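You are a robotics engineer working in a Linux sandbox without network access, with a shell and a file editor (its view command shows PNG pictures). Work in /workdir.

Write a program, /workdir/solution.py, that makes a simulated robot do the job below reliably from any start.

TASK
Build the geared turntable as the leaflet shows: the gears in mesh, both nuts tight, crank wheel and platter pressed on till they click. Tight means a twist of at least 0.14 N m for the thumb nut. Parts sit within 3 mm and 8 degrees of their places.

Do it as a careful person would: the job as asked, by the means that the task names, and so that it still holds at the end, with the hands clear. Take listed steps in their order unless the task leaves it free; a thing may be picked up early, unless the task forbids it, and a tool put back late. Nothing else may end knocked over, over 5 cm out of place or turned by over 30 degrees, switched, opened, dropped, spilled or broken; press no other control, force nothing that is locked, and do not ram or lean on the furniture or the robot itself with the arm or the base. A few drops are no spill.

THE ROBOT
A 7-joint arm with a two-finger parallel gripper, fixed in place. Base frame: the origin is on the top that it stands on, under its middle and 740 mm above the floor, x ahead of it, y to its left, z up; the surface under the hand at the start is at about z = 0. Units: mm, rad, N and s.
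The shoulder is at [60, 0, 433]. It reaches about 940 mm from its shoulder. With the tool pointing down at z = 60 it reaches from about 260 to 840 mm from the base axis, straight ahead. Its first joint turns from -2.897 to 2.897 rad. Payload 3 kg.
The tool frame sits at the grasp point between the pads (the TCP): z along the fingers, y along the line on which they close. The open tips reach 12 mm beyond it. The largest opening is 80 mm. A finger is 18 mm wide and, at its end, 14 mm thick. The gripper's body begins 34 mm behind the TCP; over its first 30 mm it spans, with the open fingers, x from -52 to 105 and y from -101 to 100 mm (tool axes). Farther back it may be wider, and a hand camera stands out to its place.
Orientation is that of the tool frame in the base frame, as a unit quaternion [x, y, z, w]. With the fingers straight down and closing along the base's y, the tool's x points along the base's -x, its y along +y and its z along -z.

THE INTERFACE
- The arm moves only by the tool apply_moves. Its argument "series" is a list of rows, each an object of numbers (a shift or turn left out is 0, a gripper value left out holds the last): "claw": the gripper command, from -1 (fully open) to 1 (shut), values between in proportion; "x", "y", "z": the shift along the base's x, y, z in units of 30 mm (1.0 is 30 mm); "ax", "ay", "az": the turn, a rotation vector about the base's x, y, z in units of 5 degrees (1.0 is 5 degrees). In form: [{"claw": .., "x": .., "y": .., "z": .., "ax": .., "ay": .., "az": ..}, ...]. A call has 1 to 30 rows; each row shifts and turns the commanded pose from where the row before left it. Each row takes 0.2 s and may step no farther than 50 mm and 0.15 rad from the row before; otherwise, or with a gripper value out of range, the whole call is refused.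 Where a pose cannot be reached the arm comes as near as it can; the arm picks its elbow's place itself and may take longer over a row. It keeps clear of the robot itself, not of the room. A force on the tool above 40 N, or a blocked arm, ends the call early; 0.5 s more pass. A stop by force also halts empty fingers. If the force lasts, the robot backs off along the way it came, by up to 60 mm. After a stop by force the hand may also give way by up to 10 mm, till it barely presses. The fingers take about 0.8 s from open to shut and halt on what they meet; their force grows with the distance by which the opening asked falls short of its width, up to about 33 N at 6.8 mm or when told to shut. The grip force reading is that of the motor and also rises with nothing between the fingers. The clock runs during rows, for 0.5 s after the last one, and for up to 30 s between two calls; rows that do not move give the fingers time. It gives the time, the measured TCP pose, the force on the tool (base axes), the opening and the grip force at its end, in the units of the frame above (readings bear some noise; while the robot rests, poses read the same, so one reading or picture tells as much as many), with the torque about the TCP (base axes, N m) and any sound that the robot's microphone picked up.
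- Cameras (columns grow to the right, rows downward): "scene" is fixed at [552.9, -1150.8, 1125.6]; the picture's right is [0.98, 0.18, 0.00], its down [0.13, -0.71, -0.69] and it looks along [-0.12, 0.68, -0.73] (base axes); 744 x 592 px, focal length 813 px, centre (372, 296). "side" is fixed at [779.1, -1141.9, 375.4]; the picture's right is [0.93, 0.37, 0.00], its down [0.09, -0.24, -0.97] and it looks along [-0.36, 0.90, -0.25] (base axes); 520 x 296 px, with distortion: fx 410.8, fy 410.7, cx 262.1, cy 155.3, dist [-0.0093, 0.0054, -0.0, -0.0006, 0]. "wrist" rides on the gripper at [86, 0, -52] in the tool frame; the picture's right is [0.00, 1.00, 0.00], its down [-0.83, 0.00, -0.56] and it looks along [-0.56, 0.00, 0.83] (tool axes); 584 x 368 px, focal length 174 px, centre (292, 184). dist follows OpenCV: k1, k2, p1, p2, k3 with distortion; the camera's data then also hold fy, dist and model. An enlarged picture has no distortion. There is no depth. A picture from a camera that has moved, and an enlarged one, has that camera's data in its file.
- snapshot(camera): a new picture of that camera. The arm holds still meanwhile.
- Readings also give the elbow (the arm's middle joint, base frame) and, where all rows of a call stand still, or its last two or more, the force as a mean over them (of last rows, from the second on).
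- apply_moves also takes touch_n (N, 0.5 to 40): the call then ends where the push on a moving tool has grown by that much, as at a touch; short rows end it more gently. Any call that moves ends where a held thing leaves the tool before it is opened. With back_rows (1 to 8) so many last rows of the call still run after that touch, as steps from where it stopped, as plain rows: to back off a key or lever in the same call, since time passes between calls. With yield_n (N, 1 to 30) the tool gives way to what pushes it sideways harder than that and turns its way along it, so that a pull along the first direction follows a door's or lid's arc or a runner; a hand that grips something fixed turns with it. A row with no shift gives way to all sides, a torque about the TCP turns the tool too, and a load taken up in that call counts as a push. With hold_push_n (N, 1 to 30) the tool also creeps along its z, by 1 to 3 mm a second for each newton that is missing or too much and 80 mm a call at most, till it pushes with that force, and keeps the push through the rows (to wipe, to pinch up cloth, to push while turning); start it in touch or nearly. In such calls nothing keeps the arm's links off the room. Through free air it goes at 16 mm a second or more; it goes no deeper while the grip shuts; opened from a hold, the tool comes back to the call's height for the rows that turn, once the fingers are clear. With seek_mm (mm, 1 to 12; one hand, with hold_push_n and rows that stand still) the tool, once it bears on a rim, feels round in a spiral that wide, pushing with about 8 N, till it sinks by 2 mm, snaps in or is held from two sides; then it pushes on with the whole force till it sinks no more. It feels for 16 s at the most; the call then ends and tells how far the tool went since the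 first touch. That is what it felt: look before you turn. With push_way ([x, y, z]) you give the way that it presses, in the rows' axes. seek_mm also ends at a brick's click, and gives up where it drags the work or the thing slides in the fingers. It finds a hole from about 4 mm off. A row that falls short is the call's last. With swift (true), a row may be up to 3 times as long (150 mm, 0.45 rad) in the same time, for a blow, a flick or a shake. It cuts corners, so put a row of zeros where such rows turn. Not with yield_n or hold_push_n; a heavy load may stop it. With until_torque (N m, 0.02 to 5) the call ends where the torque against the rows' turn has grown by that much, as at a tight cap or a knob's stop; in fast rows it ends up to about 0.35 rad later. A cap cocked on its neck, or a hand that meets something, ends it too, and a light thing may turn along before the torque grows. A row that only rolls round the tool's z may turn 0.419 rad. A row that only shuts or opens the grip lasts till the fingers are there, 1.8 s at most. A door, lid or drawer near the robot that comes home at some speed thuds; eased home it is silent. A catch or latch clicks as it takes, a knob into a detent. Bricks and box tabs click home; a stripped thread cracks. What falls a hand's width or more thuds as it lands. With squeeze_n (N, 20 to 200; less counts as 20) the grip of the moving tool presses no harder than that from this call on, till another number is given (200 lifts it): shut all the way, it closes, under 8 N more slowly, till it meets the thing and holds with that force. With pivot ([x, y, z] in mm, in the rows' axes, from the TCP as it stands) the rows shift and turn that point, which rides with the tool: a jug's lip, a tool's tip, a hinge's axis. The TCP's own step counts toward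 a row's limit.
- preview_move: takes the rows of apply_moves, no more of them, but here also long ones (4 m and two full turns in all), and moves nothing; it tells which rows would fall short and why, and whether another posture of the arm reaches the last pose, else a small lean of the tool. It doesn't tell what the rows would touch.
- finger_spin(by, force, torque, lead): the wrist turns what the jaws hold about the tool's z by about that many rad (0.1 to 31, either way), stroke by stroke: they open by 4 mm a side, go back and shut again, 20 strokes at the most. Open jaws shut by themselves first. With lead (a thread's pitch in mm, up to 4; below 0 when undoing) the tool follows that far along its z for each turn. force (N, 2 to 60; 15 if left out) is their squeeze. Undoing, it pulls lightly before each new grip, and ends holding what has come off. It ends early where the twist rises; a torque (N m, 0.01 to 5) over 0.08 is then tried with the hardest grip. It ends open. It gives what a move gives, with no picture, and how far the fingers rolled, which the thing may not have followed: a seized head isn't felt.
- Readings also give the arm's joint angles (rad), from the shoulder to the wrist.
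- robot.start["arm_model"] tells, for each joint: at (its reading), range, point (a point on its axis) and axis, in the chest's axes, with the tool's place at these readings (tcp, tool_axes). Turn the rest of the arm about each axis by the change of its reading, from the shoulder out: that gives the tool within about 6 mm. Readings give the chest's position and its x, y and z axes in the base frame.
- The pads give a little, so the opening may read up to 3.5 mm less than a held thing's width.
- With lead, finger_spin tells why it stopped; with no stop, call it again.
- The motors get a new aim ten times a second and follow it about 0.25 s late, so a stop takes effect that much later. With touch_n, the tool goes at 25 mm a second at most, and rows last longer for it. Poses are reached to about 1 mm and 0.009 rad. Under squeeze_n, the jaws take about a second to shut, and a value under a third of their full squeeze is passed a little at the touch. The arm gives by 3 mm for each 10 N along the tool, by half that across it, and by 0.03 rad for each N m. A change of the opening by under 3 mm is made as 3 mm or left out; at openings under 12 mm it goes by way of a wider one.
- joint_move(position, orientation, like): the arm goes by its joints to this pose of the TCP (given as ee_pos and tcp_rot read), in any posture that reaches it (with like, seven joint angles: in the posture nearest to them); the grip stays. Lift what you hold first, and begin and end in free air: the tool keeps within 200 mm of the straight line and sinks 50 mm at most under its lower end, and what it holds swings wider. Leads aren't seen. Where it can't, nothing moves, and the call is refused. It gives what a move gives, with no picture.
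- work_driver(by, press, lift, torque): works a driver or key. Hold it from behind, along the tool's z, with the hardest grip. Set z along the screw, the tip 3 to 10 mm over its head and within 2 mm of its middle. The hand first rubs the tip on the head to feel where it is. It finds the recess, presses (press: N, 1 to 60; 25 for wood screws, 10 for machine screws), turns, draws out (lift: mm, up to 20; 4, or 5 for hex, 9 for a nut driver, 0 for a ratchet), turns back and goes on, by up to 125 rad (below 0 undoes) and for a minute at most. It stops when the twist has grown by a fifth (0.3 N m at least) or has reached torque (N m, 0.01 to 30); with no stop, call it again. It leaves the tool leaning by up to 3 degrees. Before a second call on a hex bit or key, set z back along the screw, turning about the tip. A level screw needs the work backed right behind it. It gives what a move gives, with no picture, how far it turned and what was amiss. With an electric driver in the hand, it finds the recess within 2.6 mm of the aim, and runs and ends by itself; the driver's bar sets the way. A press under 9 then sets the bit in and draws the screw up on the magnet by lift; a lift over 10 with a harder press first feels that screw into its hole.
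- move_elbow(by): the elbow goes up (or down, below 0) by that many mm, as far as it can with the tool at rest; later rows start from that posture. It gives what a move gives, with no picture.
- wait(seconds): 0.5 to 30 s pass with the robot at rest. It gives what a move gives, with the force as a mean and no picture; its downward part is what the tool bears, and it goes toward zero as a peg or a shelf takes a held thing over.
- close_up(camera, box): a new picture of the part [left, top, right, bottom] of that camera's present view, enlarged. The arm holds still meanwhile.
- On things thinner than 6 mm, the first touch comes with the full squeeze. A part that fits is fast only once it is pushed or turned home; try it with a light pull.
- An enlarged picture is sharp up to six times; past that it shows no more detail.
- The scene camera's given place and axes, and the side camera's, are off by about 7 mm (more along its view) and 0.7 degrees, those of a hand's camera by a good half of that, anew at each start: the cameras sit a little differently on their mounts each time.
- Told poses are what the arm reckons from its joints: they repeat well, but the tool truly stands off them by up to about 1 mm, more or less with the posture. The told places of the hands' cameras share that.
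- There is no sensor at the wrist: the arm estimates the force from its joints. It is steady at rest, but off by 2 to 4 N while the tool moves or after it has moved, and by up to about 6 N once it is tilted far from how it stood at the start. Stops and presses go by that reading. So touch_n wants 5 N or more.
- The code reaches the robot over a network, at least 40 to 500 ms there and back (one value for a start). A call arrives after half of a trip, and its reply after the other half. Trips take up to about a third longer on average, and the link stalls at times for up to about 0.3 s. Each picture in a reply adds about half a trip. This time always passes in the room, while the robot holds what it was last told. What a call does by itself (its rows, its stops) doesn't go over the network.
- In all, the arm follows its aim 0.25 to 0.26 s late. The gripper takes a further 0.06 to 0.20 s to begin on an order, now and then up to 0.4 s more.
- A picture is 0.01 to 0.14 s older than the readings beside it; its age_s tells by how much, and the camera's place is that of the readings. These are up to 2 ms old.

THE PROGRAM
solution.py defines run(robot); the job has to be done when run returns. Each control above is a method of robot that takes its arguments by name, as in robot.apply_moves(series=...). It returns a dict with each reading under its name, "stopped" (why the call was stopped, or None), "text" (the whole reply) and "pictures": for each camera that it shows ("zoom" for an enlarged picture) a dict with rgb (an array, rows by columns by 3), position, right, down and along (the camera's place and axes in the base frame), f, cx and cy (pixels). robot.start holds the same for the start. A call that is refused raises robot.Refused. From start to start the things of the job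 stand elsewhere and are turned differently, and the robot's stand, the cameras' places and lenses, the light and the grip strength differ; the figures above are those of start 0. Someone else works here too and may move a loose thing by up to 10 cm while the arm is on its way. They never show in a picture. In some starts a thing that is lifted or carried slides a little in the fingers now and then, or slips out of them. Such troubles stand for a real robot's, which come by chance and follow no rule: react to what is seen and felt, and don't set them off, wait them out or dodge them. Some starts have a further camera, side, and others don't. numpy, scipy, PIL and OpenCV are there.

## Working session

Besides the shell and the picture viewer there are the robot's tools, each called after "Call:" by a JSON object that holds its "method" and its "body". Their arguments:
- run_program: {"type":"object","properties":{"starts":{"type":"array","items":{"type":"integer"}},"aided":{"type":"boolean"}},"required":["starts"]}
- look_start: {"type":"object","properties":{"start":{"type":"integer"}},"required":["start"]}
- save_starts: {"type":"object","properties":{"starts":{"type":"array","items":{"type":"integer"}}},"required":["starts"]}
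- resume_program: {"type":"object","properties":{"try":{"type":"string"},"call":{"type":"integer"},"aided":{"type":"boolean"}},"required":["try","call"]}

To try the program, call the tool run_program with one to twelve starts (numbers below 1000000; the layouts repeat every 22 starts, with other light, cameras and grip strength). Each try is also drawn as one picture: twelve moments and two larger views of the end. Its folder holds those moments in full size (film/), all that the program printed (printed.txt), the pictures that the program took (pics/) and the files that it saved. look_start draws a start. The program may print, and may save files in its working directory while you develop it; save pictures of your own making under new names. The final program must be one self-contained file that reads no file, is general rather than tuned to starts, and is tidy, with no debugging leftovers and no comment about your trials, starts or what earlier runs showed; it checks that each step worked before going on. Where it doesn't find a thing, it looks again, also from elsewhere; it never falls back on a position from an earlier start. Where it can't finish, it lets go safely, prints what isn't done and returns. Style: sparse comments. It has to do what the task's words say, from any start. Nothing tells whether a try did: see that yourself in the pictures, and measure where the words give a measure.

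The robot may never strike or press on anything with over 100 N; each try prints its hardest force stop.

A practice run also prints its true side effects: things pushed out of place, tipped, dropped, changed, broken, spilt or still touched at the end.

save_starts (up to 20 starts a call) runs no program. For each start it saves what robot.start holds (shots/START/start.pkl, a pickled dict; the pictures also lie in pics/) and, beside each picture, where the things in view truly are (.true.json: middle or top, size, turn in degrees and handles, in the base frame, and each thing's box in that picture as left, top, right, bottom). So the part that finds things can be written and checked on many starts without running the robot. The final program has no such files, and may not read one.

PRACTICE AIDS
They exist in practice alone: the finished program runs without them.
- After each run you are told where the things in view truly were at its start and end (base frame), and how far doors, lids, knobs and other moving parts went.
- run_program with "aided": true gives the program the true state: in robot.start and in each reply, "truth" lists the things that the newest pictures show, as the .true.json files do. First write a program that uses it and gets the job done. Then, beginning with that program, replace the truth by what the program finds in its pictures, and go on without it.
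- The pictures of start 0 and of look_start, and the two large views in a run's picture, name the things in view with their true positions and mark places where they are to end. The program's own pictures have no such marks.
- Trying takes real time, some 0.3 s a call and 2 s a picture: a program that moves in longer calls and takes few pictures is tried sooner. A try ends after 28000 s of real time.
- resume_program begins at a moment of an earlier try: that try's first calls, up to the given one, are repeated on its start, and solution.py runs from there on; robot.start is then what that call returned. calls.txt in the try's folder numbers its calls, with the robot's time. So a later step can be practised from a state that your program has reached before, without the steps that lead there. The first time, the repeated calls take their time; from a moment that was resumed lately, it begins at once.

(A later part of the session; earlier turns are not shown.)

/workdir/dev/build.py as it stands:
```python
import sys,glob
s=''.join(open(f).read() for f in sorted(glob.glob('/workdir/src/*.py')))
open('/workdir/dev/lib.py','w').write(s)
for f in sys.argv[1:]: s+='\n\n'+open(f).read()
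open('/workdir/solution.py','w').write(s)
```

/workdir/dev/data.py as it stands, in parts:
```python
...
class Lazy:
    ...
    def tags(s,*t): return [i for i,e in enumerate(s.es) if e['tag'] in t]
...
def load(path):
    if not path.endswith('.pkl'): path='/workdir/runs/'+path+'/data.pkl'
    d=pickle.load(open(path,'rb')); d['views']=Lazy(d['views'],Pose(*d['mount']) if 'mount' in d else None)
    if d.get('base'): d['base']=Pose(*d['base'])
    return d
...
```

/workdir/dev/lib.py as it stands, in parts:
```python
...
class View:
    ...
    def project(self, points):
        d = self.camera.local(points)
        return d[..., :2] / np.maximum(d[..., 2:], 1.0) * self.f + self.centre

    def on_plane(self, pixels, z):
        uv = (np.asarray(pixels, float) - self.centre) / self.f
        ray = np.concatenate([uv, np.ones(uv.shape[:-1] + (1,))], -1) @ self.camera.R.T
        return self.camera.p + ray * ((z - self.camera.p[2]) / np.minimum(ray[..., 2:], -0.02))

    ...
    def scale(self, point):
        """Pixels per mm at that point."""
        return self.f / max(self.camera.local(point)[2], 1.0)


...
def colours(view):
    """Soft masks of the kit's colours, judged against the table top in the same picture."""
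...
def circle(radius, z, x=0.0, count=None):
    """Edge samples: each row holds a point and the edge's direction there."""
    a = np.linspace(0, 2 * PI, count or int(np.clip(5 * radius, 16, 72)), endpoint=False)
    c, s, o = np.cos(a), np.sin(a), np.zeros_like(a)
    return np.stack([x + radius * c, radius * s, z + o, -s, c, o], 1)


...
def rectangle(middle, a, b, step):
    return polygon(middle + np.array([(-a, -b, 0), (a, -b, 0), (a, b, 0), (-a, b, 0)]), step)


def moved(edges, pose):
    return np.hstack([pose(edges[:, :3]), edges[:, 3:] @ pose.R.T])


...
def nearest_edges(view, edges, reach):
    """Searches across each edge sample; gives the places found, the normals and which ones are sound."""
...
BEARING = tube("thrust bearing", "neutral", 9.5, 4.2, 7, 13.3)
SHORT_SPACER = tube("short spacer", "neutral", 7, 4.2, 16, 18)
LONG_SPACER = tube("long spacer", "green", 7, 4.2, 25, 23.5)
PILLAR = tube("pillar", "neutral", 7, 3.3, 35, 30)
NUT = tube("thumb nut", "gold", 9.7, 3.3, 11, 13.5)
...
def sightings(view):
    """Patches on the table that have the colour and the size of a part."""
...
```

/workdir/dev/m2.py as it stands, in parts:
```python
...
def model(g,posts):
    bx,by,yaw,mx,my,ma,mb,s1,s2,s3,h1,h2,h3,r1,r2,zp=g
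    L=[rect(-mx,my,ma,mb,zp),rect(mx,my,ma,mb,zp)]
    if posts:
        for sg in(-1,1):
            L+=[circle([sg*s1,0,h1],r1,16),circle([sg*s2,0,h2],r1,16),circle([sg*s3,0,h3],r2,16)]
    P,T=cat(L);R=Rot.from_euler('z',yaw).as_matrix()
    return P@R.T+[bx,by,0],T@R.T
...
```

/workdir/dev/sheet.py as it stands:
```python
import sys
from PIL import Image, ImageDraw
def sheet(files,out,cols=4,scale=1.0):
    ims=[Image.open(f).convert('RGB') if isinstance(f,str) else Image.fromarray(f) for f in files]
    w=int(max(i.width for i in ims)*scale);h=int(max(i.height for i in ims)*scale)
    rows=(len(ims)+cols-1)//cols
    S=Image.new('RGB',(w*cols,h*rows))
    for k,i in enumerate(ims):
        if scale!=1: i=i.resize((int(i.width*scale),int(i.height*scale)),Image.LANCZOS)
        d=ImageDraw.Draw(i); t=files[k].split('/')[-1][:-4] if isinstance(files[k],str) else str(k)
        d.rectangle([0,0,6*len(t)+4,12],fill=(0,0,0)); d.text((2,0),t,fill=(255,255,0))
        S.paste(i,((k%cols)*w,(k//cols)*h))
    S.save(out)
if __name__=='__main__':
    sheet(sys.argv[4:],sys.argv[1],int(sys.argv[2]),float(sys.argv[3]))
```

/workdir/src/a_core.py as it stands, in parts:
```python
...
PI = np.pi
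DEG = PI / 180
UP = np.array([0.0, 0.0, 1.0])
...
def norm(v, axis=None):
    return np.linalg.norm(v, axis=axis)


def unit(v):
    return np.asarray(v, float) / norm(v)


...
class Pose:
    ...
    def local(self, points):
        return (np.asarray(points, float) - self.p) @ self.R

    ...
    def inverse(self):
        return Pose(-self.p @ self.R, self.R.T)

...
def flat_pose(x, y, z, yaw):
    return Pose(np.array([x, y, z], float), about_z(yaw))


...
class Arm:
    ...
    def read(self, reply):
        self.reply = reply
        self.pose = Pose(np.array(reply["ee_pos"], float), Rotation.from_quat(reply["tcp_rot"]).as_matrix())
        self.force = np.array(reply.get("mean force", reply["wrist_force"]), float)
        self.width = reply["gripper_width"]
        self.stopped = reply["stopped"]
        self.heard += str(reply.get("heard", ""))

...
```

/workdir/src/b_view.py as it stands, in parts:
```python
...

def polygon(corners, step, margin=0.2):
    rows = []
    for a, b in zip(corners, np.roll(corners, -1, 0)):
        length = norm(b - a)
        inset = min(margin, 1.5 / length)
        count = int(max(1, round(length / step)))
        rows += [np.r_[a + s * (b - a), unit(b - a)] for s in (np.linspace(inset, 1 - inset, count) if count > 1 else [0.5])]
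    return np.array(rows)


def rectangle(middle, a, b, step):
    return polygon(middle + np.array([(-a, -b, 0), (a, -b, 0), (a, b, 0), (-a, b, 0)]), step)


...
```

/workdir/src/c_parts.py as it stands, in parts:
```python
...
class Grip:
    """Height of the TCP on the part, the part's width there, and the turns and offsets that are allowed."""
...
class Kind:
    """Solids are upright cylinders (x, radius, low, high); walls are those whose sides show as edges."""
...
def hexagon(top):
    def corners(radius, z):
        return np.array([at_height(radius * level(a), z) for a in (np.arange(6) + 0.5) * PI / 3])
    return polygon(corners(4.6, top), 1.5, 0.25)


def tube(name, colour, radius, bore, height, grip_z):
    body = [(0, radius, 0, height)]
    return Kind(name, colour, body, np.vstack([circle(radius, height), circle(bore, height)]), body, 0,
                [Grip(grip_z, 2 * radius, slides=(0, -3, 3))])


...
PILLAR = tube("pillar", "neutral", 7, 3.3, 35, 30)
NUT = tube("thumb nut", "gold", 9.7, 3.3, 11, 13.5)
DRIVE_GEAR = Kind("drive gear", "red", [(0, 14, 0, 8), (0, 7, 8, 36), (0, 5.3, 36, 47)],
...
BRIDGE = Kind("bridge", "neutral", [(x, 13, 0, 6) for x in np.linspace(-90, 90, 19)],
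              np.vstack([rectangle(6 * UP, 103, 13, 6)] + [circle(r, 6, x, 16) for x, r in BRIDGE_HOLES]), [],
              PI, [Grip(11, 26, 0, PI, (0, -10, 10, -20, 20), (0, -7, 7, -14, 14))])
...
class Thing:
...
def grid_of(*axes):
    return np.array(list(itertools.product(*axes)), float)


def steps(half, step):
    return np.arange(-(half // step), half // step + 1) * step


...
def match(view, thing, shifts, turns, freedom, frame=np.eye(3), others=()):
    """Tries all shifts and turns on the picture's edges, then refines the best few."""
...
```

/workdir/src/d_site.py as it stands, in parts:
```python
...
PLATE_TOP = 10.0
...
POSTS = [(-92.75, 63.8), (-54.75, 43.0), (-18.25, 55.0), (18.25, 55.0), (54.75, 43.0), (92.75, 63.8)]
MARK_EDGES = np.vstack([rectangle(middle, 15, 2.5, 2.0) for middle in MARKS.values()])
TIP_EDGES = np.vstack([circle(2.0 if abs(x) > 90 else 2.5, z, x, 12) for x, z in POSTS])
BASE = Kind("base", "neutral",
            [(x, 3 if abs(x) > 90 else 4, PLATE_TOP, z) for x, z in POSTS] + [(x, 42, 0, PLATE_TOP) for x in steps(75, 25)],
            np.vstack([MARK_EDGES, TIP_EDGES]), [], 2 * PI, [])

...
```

View /tmp/a.png

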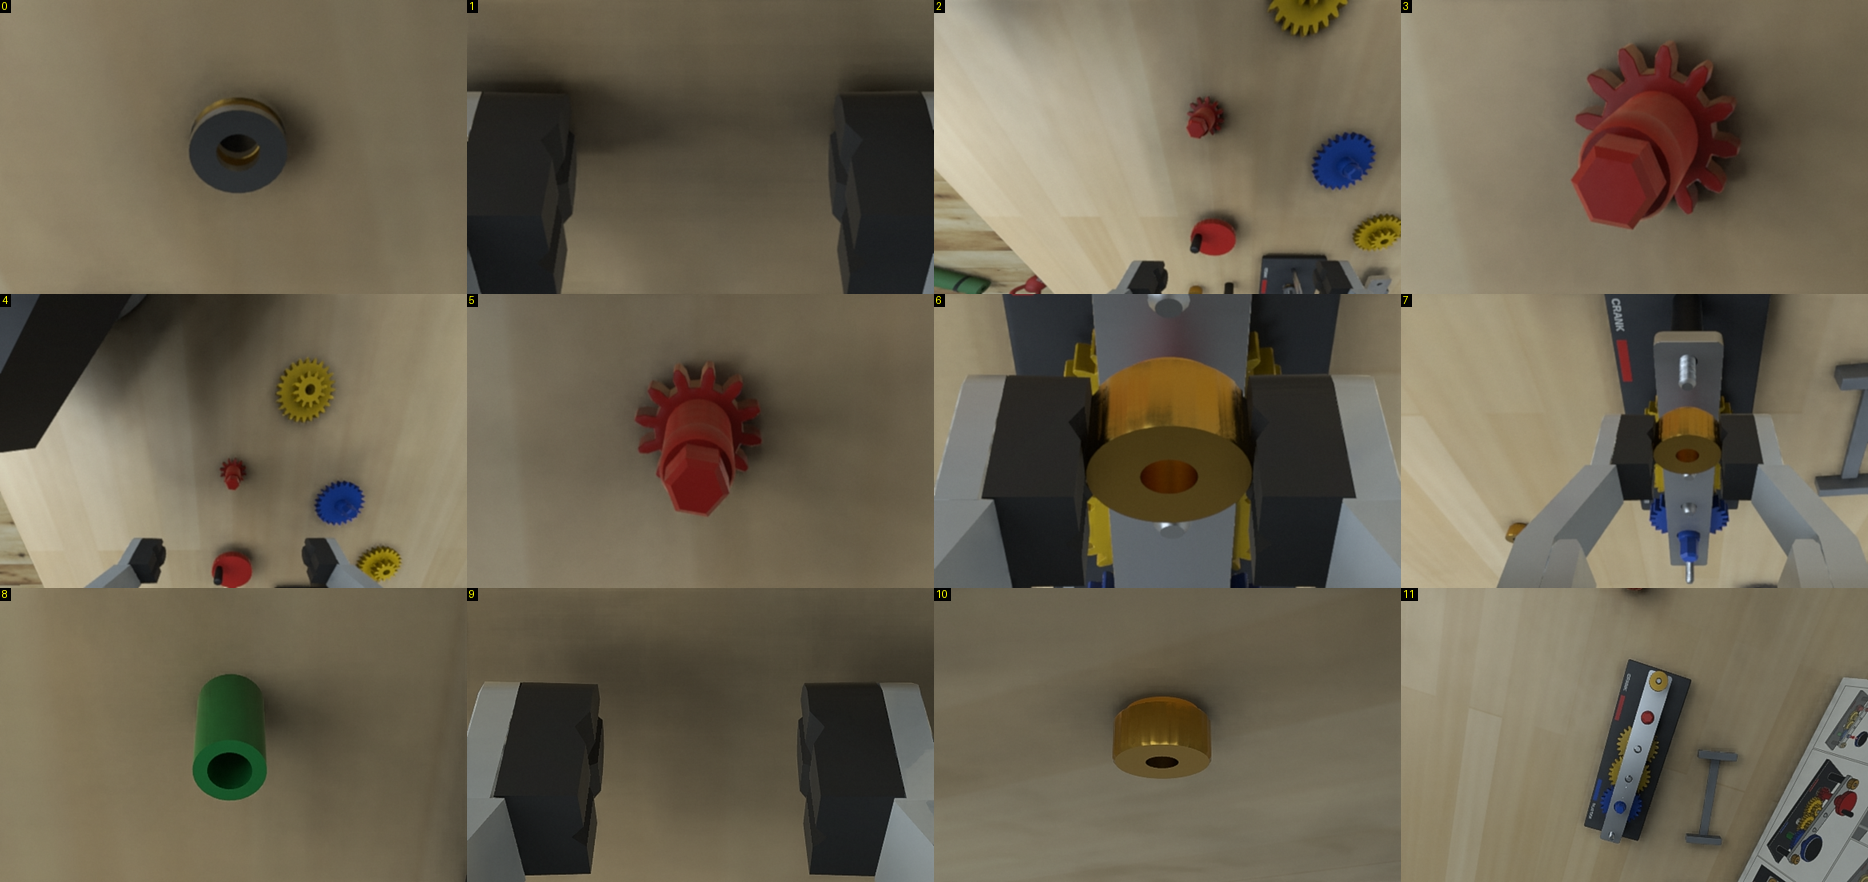

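```bash
cd /workdir && cat > dev/t12.py <<'E'
from data import *
# offsets of plate outline given calibrated base
for run in ('027_start0','027_start1','027_start3','027_start5'):
    d=load(run); V=d['views']; idx=V.tags('follow_base')[:4]+V.tags('calibrate')[:14:3]
    base=V[V.tags('scan')[0]].base
    res={}
    for i in idx:
        v=V[i]; eye=base.pose.local(v.camera.p)
        for name,a,b,n in (('y-',(-100,-40),(100,-40),(0,-1)),('y+',(-100,40),(100,40),(0,1)),('x-',(-112,-30),(-112,30),(-1,0)),('x+',(112,-30),(112,30),(1,0))):
            if (eye[:2]-a)@n>-3: continue
            s=np.linspace(0,1,30)[:,None]; P=np.c_[np.array(a)+s*(np.array(b)-a),np.full(30,10.)]
            E=np.c_[P,np.tile(unit(np.r_[np.array(b)-a,0]),(30,1))]
            q,nn,ok=nearest_edges(v,moved(E,base.pose),2*v.scale(base.pose.p))
            if ok.sum()>8:
                off=(base.pose.local(v.on_plane(q[ok],10+base.pose.p[2]))-P[ok])[:,:2]@n
                res.setdefault(name,[]).append(round(float(np.median(off)),2))
    print(run,res)
E
cd dev && python3 t12.py; python3 - <<'E'
from data import *
W=load('027_start5')['views']; V=load('027_start3')['views']
ims=[]
for X,i in ((W,184),(V,212),(V,211),(V,220)):
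    ims.append(X[i].rgb)
sheet(ims,'/tmp/a.png',2,1.6)
E
```

```text
027_start0 {'y-': [-0.88, -0.51, -0.44, -0.73, -0.34, -1.11, -0.49, -0.62], 'y+': [-0.98, -0.65, -0.79, -0.75, -0.83, -1.02, -0.8, -0.75], 'x+': [-2.85, -1.42, -2.66, -2.74, -1.26, -1.25], 'x-': [-1.24]}
027_start1 {'y-': [-0.75, -1.03, -0.84, -0.98, -0.62, -1.45, -0.58, -0.77], 'y+': [-1.13, -0.71, -0.91, -0.55, -0.55, -1.22, -0.79, -0.73], 'x+': [-2.76, -3.58, -2.4, -2.19, -1.68, -1.51], 'x-': [-1.1]}
027_start3 {'y-': [-1.38, -1.07, -1.03, -1.29, -0.49, -1.05, -0.4, -0.89], 'y+': [-0.55, -0.54, -0.5, -0.47, -0.66, -1.04, -0.86, -0.56], 'x+': [-3.57, -2.85, -2.39, -3.16, -1.29, -1.12], 'x-': [-1.64]}
027_start5 {'y-': [-0.84, -0.66, -1.02, -0.66, -0.62, -1.14, -0.78, -0.63], 'y+': [-0.89, -0.82, -0.64, -0.68, -0.17, -0.97, -0.49, -0.84], 'x+': [-3.16, -2.58, -2.02, -2.28, -1.65, -1.34], 'x-': [-0.7, -1.35]}
```

View /tmp/a.png

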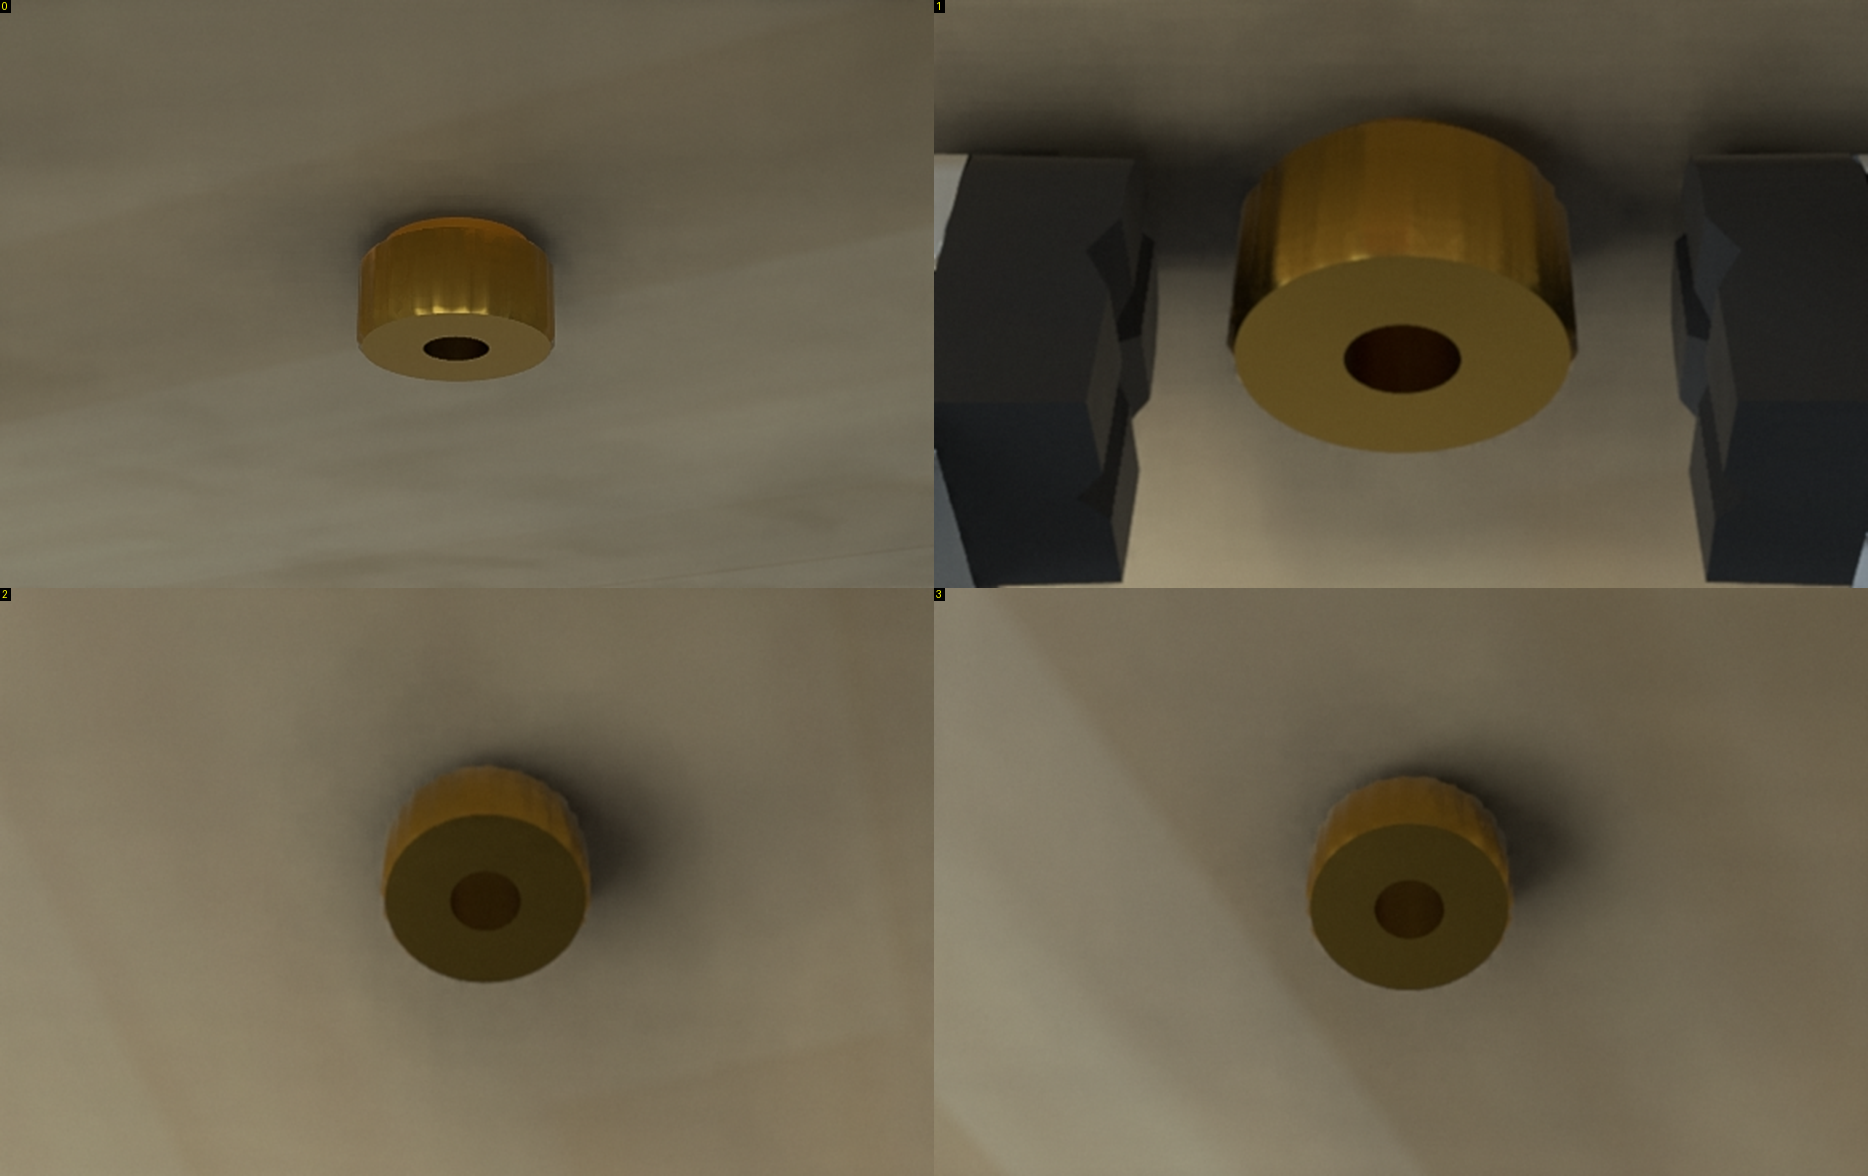

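```bash
cd /workdir/dev && cat > t13.py <<'E'
from data import *
runs=('027_start0','027_start1','027_start3','027_start5','018_start2')
D={r:load(r) for r in runs}
def pairs(kind):
    for r,d in D.items():
        V=d['views']
        for i in V.tags('pick'):
            if i+1<len(V) and V.es[i+1].get('held') and V.es[i+1]['held'][0]==kind.name and V.es[i-1]['tag']=='line_up':
                h=V[i+1]; yield r,V[i-1],V[i],h.tool@h.held.pose
def solve(kind,model,x0):
    for r,a,b,pose in pairs(kind):
        x=np.r_[pose.p[:2],x0]
        def E(x): return [moved(e,flat_pose(x[0],x[1],0,pose.yaw)) for e in model(x[2:])]
        for reach in (1.5,.8,.5):
            F=[]
            for v in (a,b):
                for k,e in enumerate(E(x)):
                    q,n,ok=nearest_edges(v,e,max(2,reach*v.scale(pose.p)))
                    if k==2: ok&=((e[:,:2]-x[:2])@unit((v.camera.p-pose.p)[:2]))>0.5*x0[0]
                    F.append((v,k,q,n,ok))
            def res(y):
                e=E(y); return np.concatenate([((v.project(e[k][:,:3])-q)*n).sum(1)[ok] for v,k,q,n,ok in F])
            x=least_squares(res,x,loss='cauchy',f_scale=1).x
        print(kind.name,r,x[2:],np.median(abs(res(x))).round(2))
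for kind,R,bore in ((NUT,9.7,3.3),(BEARING,9.5,4.2),(SHORT_SPACER,7,4.2),(LONG_SPACER,7,4.2),(PILLAR,7,3.3)):
    solve(kind,lambda p:[circle(p[0],p[2],count=48),circle(p[1],p[2],count=24),circle(p[0],p[3],count=48)],[R,bore,kind.height,1.5 if kind is NUT else 0])
# plate
F=[]
for r in runs[:4]:
    V=D[r]['views']; base=V[V.tags('scan')[0]].base
    for i in V.tags('follow_base')[:4]+V.tags('calibrate')[:14:2]:
        v=V[i]; e=rectangle(np.array([0,0,8.]),111.5,39.8,4); eye=base.pose.local(v.camera.p)
        q,n,ok=nearest_edges(v,moved(e,base.pose),1.5*v.scale(base.pose.p))
        ok&=np.where(abs(e[:,3])>.5,eye[1]*np.sign(e[:,1])<37,eye[0]*np.sign(e[:,0])<108)&(abs(e[:,0])+abs(e[:,1])<142)
        F.append((v.camera,v.f,v.centre,base.pose,e[ok],q[ok],n[ok]))
def res(p):
    out=[]
    for cam,f,c,b,e,q,n in F:
        d=cam.local(b(np.c_[e[:,0]*p[0]/111.5,e[:,1]*p[1]/39.8,np.full(len(e),p[2])])); out.append(((d[:,:2]/d[:,2:]*f+c-q)*n).sum(1))
    return np.concatenate(out)
s=least_squares(res,[111.5,39.8,8],loss='cauchy',f_scale=.7); print(s.x,np.median(abs(s.fun)))
E
python3 t13.py
```

```text
thumb nut 027_start3 [ 9.55  3.31 10.12  0.91] 0.32
thumb nut 027_start3 [ 9.55  3.3  10.07  0.83] 0.25
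thumb nut 027_start5 [ 9.49  3.3  11.2   2.09] 0.43
thrust bearing 027_start0 [9.55 4.23 7.28 0.25] 0.23
thrust bearing 027_start0 [9.55 4.24 7.28 0.22] 0.25
thrust bearing 027_start1 [9.53 4.09 7.23 0.24] 0.43
thrust bearing 027_start1 [ 9.55  4.19  6.91 -0.15] 0.22
thrust bearing 027_start3 [9.51 4.18 6.67 1.74] 0.33
thrust bearing 027_start3 [9.58 4.22 6.02 1.05] 0.24
thrust bearing 027_start5 [9.5  4.18 7.36 0.37] 0.35
thrust bearing 027_start5 [9.54 4.16 7.05 0.08] 0.28
thrust bearing 018_start2 [9.47 4.18 6.5  1.56] 0.25
thrust bearing 018_start2 [ 9.46  4.2   6.8  -0.19] 0.33
short spacer 027_start0 [ 7.03  4.23 16.17  0.08] 0.1
short spacer 027_start3 [ 7.02  4.18 15.5  -0.49] 0.2
short spacer 027_start3 [ 7.05  4.21 15.3  -0.7 ] 0.6
short spacer 027_start5 [ 7.05  4.22 15.76 -0.29] 0.12
short spacer 018_start2 [ 7.02  4.22 15.44 -0.56] 0.42
long spacer 027_start0 [ 6.99  4.22 25.72  0.76] 0.14
long spacer 027_start3 [ 7.    4.13 24.09 -0.91] 0.57
long spacer 027_start3 [ 6.99  4.18 24.14 -0.9 ] 0.49
long spacer 027_start5 [ 7.01  4.22 25.02 -0.04] 0.33
long spacer 018_start2 [ 6.96  4.2  24.59 -0.29] 0.15
pillar 027_start0 [ 7.01  3.33 35.42  0.29] 0.37
pillar 027_start0 [ 7.    3.32 35.57  0.65] 0.18
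pillar 027_start3 [ 6.97  3.23 34.54 -0.37] 0.45
pillar 027_start3 [ 6.99  3.28 34.38 -0.69] 0.28
pillar 027_start5 [ 6.97  3.3  34.95 -0.06] 0.26
pillar 027_start5 [ 6.93  3.27 35.44  0.72] 0.14
pillar 018_start2 [ 6.98  3.27 34.65 -0.11] 0.62
pillar 018_start2 [ 7.    3.26 34.57 -0.29] 0.5
[111.48  39.62   8.69] 0.3233832298956592
```

```bash
cd /workdir && python3 - <<'E'
p='src/d_site.py'; s=open(p).read()
s=s.replace('''BASE = Kind("base", "neutral",
            [(x, 3 if abs(x) > 90 else 4, PLATE_TOP, z) for x, z in POSTS] + [(x, 42, 0, PLATE_TOP) for x in steps(75, 25)],
            np.vstack([MARK_EDGES, TIP_EDGES]), [], 2 * PI, [])''','''PLATE_EDGES = rectangle(8.7 * UP, 111.5, 39.6, 5, corner=6)
BASE = Kind("base", "neutral",
            [(x, 3 if abs(x) > 90 else 4, PLATE_TOP, z) for x, z in POSTS] + [(x, 42, 0, 8.5) for x in steps(75, 25)],
            np.vstack([MARK_EDGES, TIP_EDGES, PLATE_EDGES]), [], 2 * PI, [])''')
open(p,'w').write(s)
p='src/b_view.py'; s=open(p).read()
s=s.replace('''def polygon(corners, step, margin=0.2):''','''def polygon(corners, step, corner=1.5):''').replace("inset = min(margin, 1.5 / length)","inset = min(0.25, corner / length)")
s=s.replace('''def rectangle(middle, a, b, step):''','''def rectangle(middle, a, b, step, corner=1.5):''').replace("(a, b, 0), (-a, b, 0)]), step)","(a, b, 0), (-a, b, 0)]), step, corner)")
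open(p,'w').write(s)
p='src/c_parts.py'; s=open(p).read()
s=s.replace("polygon(corners(4.6, top), 1.5, 0.25)","polygon(corners(4.6, top), 1.5)")
s=s.replace('''NUT = tube("thumb nut", "gold", 9.7, 3.3, 11, 13.5)''','''NUT = Kind("thumb nut", "gold", [(0, 7.5, 0, 2), (0, 9.6, 2, 11)], np.vstack([circle(9.53, 11), circle(3.3, 11)]),
           [(0, 9.7, 2, 11)], 0, [Grip(13.7, 19.4, slides=(0, -3, 3))])''')
open(p,'w').write(s)
E
python3 dev/build.py; cd dev; cat > t14.py <<'E'
from data import *
import time
for run in sys.argv[1:]:
    d=load(run); V=d['views']; base=V[V.tags('scan')[0]].base; print(run)
    for i in V.tags('follow_base'):
        v=V[i]
        if v.held and v.held.kind is BRIDGE: continue
        built=[Thing(t.kind,base.pose@v.base.pose.inverse()@t.pose) for t in v.built]
        others=built+([Thing(v.held.kind,v.tool@v.held.pose)] if v.held else [])
        t0=time.time()
        f=match(v,base,grid_of(steps(6,.7),steps(6,.7),[0]),grid_of([0],[0],steps(.04,.006)),[1.5,1.5,0,0,0,.01],others=others)
        r=base.pose.inverse()@f.pose; tb=[t for t in v.truth if 'base' in t['name']]
        print(i,len(built),'H' if v.held else ' ',f'x{base.pose.local(v.tool.p)[0]:.0f}',r.p[:2],f'{r.yaw/DEG:.2f} m{f.merit:.2f}',tb and tb[0]['centre'][:2],f'{time.time()-t0:.1f}s')
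E
python3 t14.py 027_start0 027_start3 027_start5
```

```text
027_start0
51 0 H x-55 [-0.72 -0.04] 0.08 m0.49 [481.0, -226.0] 0.2s
52 0   x-55 [-0.2  -0.19] -0.00 m0.68 [480.0, -226.0] 0.2s
54 0   x-55 [-0.48 -0.3 ] 0.16 m0.69 [480.0, -226.0] 0.2s
63 1 H x-19 [-0.77 -0.04] 0.17 m0.57 [480.0, -226.0] 0.2s
64 1   x-19 [-1.23 -0.18] 0.19 m0.68 [480.0, -226.0] 0.2s
74 2 H x17 [-0.94 -0.04] 0.14 m0.63 [480.0, -226.0] 0.2s
75 2   x17 [-0.91  0.01] 0.09 m0.67 [480.0, -226.0] 0.2s
84 3 H x54 [-1.03  0.15] 0.10 m0.72 [480.0, -226.0] 0.2s
85 3   x54 [-0.89 -0.01] 0.09 m0.74 [480.0, -226.0] 0.2s
94 4 H x-56 [-1.05 -0.17] 0.14 m0.41 [480.0, -226.0] 0.3s
95 4   x-56 [-0.72 -0.04] 0.10 m0.68 [480.0, -226.0] 0.2s
108 5   x-18 [-1.07 -0.29] 0.06 m0.69 [480.0, -226.0] 0.2s
117 5 H x-20 [-1.24 -0.24] 0.06 m0.62 [480.0, -226.0] 0.3s
118 5   x-18 [-1.09 -0.24] 0.13 m0.70 [480.0, -226.0] 0.3s
126 6 H x18 [-0.9  -0.09] 0.14 m0.71 [480.0, -226.0] 0.3s
127 6   x18 [-0.84 -0.25] 0.03 m0.70 [480.0, -226.0] 0.3s
135 7 H x54 [-0.83  0.21] -0.02 m0.74 [480.0, -226.0] 0.3s
136 7   x55 [-0.7  -0.12] -0.00 m0.71 [480.0, -226.0] 0.3s
145 8 H x-93 [-0.94 -0.3 ] 0.18 m0.46 [480.0, -226.0] 0.3s
146 8   x-93 [-1.34 -0.33] 0.09 m0.74 [480.0, -226.0] 0.3s
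155 9 H x93 [-0.95 -0.04] 0.05 m0.84 [480.0, -226.0] 0.3s
156 9   x92 [-0.65  0.17] 0.04 m0.81 [480.0, -226.0] 0.3s
172 10   x-0 [-0.92 -0.17] 0.04 m0.69 [480.0, -226.0] 0.4s
182 10   x-1 [-1.34 -0.34] 0.06 m0.69 [480.0, -226.0] 0.4s
199 10   x-0 [-0.96 -0.24] 0.06 m0.70 [480.0, -226.0] 0.4s
216 10   x-0 [-0.72 -0.03] 0.13 m0.69 [480.0, -226.0] 0.3s
233 10   x-1 [-1.05 -0.37] 0.03 m0.69 [480.0, -226.0] 0.3s
250 10   x-1 [-0.84 -0.09] 0.07 m0.69 [480.0, -226.0] 0.3s
268 10   x-1 [-1.12 -0.38] -0.00 m0.70 [480.0, -226.0] 0.3s
285 10   x-1 [-1.14 -0.22] 0.03 m0.70 [480.0, -226.0] 0.3s
303 10   x-1 [-0.98 -0.14] 0.17 m0.70 [480.0, -226.0] 0.3s
027_start3
50 0 H x-55 [-0.7   0.44] 0.01 m0.53 [516.0, -191.0] 0.2s
51 0   x-55 [-0.44  0.23] 0.04 m0.65 [516.0, -191.0] 0.2s
63 1   x-18 [-0.29  0.23] 0.03 m0.68 [516.0, -191.0] 0.2s
72 1 H x-19 [-0.56  0.42] 0.07 m0.57 [516.0, -191.0] 0.2s
73 1   x-19 [-0.38  0.27] 0.05 m0.68 [516.0, -191.0] 0.2s
88 2 H x17 [-0.14  0.29] 0.01 m0.63 [516.0, -191.0] 0.2s
89 2   x17 [-0.31  0.33] 0.00 m0.68 [516.0, -191.0] 0.2s
102 3 H x54 [0.03 0.2 ] 0.13 m0.71 [516.0, -191.0] 0.2s
103 3   x55 [ 0.06 -0.06] 0.10 m0.69 [516.0, -191.0] 0.2s
125 4   x-54 [-0.52  0.34] 0.03 m0.66 [516.0, -191.0] 0.2s
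141 4 H x-58 [0.23 0.62] 0.05 m0.40 [516.0, -191.0] 0.2s
142 4   x-55 [0.9 0.5] -0.01 m0.59 [516.0, -191.0] 0.2s
152 5 H x-18 [0.94 0.24] -0.09 m0.61 [516.0, -191.0] 0.2s
153 5   x-17 [0.94 0.43] -0.07 m0.67 [516.0, -191.0] 0.2s
167 6 H x18 [0.44 0.74] 0.03 m0.69 [516.0, -191.0] 0.3s
168 6   x19 [0.51 0.45] 0.08 m0.72 [516.0, -191.0] 0.2s
177 7 H x55 [0.23 0.49] 0.10 m0.74 [516.0, -191.0] 0.3s
178 7   x55 [0.49 0.37] -0.05 m0.70 [516.0, -191.0] 0.3s
188 8 H x-93 [-0.26  0.45] 0.15 m0.43 [516.0, -191.0] 0.3s
189 8   x-93 [-0.21  0.27] -0.02 m0.65 [516.0, -191.0] 0.3s
198 9 H x92 [0.16 0.18] -0.02 m0.82 [516.0, -191.0] 0.3s
199 9   x93 [0.22 0.13] -0.03 m0.80 [516.0, -191.0] 0.3s
208 10   x-0 [-0.48  0.23] 0.06 m0.70 [516.0, -191.0] 0.4s
216 11 H x-94 [-0.7   0.43] 0.01 m0.38 [516.0, -191.0] 0.5s
217 11   x-94 [-1.82  0.93] -0.42 m0.64 [515.0, -189.0] 0.4s
225 11 H x-95 [-1.85  1.26] -0.33 m0.39 [515.0, -189.0] 0.4s
027_start5
52 0 H x-55 [-0.06  0.15] 0.13 m0.53 [500.0, 130.0] 0.2s
53 0   x-55 [-0.02 -0.09] -0.00 m0.67 [500.0, 130.0] 0.2s
63 1 H x-19 [-0.08  0.18] -0.02 m0.57 [500.0, 130.0] 0.2s
64 1   x-18 [ 0.16 -0.02] 0.04 m0.67 [500.0, 130.0] 0.2s
73 2 H x19 [0.28 0.17] 0.14 m0.64 [500.0, 130.0] 0.2s
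74 2   x19 [0.13 0.14] -0.00 m0.66 [500.0, 130.0] 0.2s
86 3   x54 [ 0.13 -0.23] 0.07 m0.66 [500.0, 130.0] 0.2s
102 3 H x54 [0.19 0.3 ] 0.05 m0.69 [500.0, 130.0] 0.2s
103 3   x55 [-0.02  0.32] -0.04 m0.67 [500.0, 130.0] 0.2s
111 4 H x-55 [-0.16  0.36] 0.13 m0.46 [500.0, 130.0] 0.2s
112 4   x-55 [-0.43  0.15] -0.02 m0.65 [500.0, 130.0] 0.2s
120 5 H x-18 [-0.17 -0.2 ] -0.01 m0.61 [500.0, 130.0] 0.2s
121 5   x-17 [0.24 0.02] -0.03 m0.67 [500.0, 130.0] 0.2s
129 6 H x18 [0.07 0.36] 0.09 m0.67 [500.0, 130.0] 0.3s
130 6   x19 [0.05 0.2 ] -0.05 m0.69 [500.0, 130.0] 0.3s
138 7 H x55 [ 0.11 -0.02] 0.04 m0.73 [500.0, 130.0] 0.3s
139 7   x55 [0.17 0.19] -0.08 m0.65 [500.0, 130.0] 0.3s
148 8 H x-93 [0.05 0.4 ] 0.14 m0.43 [500.0, 130.0] 0.3s
149 8   x-93 [0.14 0.03] -0.04 m0.74 [500.0, 130.0] 0.3s
158 9 H x93 [ 0.17 -0.1 ] 0.01 m0.82 [500.0, 130.0] 0.3s
159 9   x94 [0.42 0.06] 0.02 m0.82 [500.0, 130.0] 0.3s
170 10   x-0 [ 0.08 -0.05] 0.03 m0.68 [500.0, 130.0] 0.3s
178 11 H x-92 [-0.28  0.  ] 0.00 m0.39 [500.0, 130.0] 0.4s
179 11   x-93 [-0.48 -0.65] 0.28 m0.68 [500.0, 129.0] 0.4s
181 11   x-93 [-0.68 -0.67] 0.32 m0.69 [500.0, 129.0] 0.4s
187 12   x92 [-0.44 -0.54] 0.26 m0.78 [500.0, 129.0] 0.4s
193 12   x92 [-0.54 -0.83] 0.31 m0.81 [500.0, 129.0] 0.4s
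199 12   x92 [-0.41 -0.73] 0.30 m0.81 [500.0, 129.0] 0.4s
203 12   x92 [-0.35 -0.79] 0.31 m0.77 [500.0, 129.0] 0.4s
208 12   x93 [-0.37 -0.8 ] 0.21 m0.80 [500.0, 129.0] 0.4s
212 12   x92 [-0.23 -0.83] 0.33 m0.80 [500.0, 129.0] 0.4s
216 12   x92 [-0.61 -0.51] 0.31 m0.78 [500.0, 129.0] 0.4s
220 12   x93 [-0.22 -0.34] 0.23 m0.82 [500.0, 129.0] 0.4s
224 12   x91 [-0.43 -0.44] 0.20 m0.78 [500.0, 129.0] 0.4s
```

```bash
cd /workdir/dev; cat > t15.py <<'E'
from data import *
V=load('027_start1')['views']; ims=[]
for i in V.tags('scan')[:3]:
    v=V[i]; m=colours(v)
    for p in ([560,-518,4],[822,-196,4]):
        u=v.project(np.array(p,float)).astype(int); sl=np.s_[max(u[1]-10,0):u[1]+10,max(u[0]-10,0):u[0]+10]
        a=v.rgb[sl]; b=(np.dstack([m['neutral'],m['gold'],m['wood']])[sl]*255).astype(np.uint8)
        ims+= [cv2.resize(x,(200,200),interpolation=cv2.INTER_NEAREST) for x in (a,b)]
        print(i,p,round(v.scale(p),2),[(t.kind.name,round(t.merit,2)) for t in sightings(v) if norm(t.middle-p)<20],(m['wood'][sl]<.5).sum())
sheet(ims,'/tmp/a.png',4,1)
print([ (i,V.es[i]['tag']) for i in range(18,53) if V.es[i]['tag']!='identify'])
E
python3 t15.py
```

```text
18 [560, -518, 4] 0.41 [] 0
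18 [822, -196, 4] 0.38 [] 0
33 [560, -518, 4] 0.42 [] 4
33 [822, -196, 4] 0.39 [] 1
36 [560, -518, 4] 0.44 [] 0
36 [822, -196, 4] 0.41 [] 0
[(18, 'scan'), (33, 'scan'), (36, 'scan'), (39, 'scan'), (43, 'scan'), (44, 'scan'), (47, 'scan'), (50, 'scan')]
```

View /tmp/a.png

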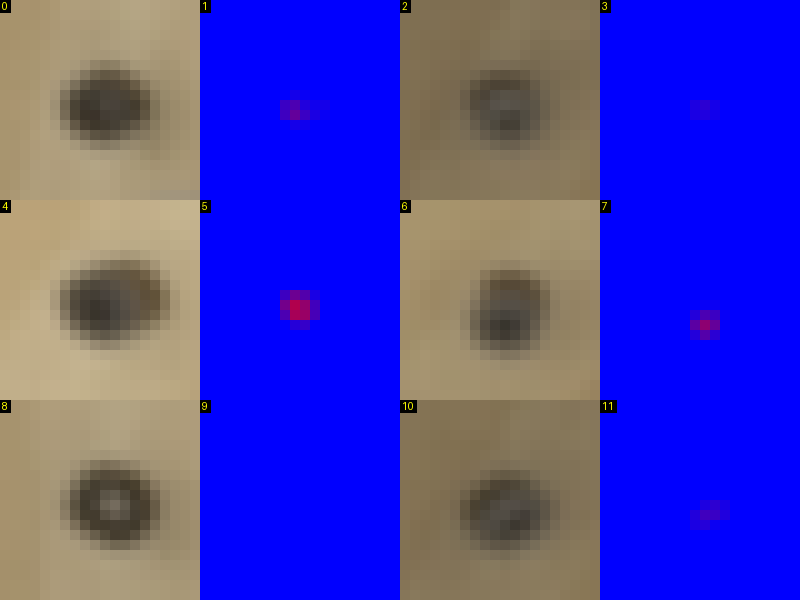

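Call:
{"method": "save_starts", "body": {"starts": [1000,1001,1002,1003,1004,1005,1006,1007,1008,1009,1010,1011,1012,1013,1014,1015,1016,1017,1018,1019]}}

```text
shots/1000: start.pkl, pics/000_scene.true.json, pics/000_wrist.true.json, pics/000_side.true.json
shots/1001: start.pkl, pics/000_scene.true.json, pics/000_wrist.true.json, pics/000_side.true.json
shots/1002: start.pkl, pics/000_scene.true.json, pics/000_wrist.true.json, pics/000_side.true.json
shots/1003: start.pkl, pics/000_scene.true.json, pics/000_wrist.true.json, pics/000_side.true.json
shots/1004: start.pkl, pics/000_scene.true.json, pics/000_wrist.true.json, pics/000_side.true.json
shots/1005: start.pkl, pics/000_scene.true.json, pics/000_wrist.true.json, pics/000_side.true.json
shots/1006: start.pkl, pics/000_scene.true.json, pics/000_wrist.true.json, pics/000_side.true.json
shots/1007: start.pkl, pics/000_scene.true.json, pics/000_wrist.true.json, pics/000_side.true.json
shots/1008: start.pkl, pics/000_scene.true.json, pics/000_wrist.true.json, pics/000_side.true.json
shots/1009: start.pkl, pics/000_scene.true.json, pics/000_wrist.true.json, pics/000_side.true.json
shots/1010: start.pkl, pics/000_scene.true.json, pics/000_wrist.true.json, pics/000_side.true.json
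shots/1011: start.pkl, pics/000_scene.true.json, pics/000_wrist.true.json, pics/000_side.true.json
shots/1012: start.pkl, pics/000_scene.true.json, pics/000_wrist.true.json, pics/000_side.true.json
shots/1013: start.pkl, pics/000_scene.true.json, pics/000_wrist.true.json, pics/000_side.true.json
shots/1014: start.pkl, pics/000_scene.true.json, pics/000_wrist.true.json, pics/000_side.true.json
shots/1015: start.pkl, pics/000_scene.true.json, pics/000_wrist.true.json, pics/000_side.true.json
shots/1016: start.pkl, pics/000_scene.true.json, pics/000_wrist.true.json, pics/000_side.true.json
shots/1017: start.pkl, pics/000_scene.true.json, pics/000_wrist.true.json, pics/000_side.true.json
shots/1018: start.pkl, pics/000_scene.true.json, pics/000_wrist.true.json, pics/000_side.true.json
shots/1019: start.pkl, pics/000_scene.true.json, pics/000_wrist.true.json, pics/000_side.true.json
```

```bash
cd /workdir; ls shots/1000 shots/1000/pics; head -c 500 shots/1000/pics/*wrist.true.json
```

```text
shots/1000:
pics
start.pkl

shots/1000/pics:
000_scene.json
000_scene.png
000_scene.true.json
000_side.json
000_side.png
000_side.true.json
000_wrist.json
000_wrist.png
000_wrist.true.json
{"time_s": 0.0, "things": [{"name": "thrust bearing", "centre": [707.0, 201.0, 4.0], "size": [19.0, 19.0, 7.0], "yaw": 135.0, "tilt": 0, "foot_top_z": [0.0, 7.0]}, {"name": "bridge pillar", "centre": [650.0, 252.0, 18.0], "size": [14.0, 14.0, 35.0], "yaw": -9.0, "tilt": 0, "foot_top_z": [0.0, 35.0], "box": [260, 243, 265, 254]}, {"name": "thrust bearing", "centre": [764.0, 406.0, 4.0], "size": [19.0, 19.0, 7.0], "yaw": 66.0, "tilt": 0, "foot_top_z": [0.0, 7.0]}, {"name": "bridge pillar", "centre
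```

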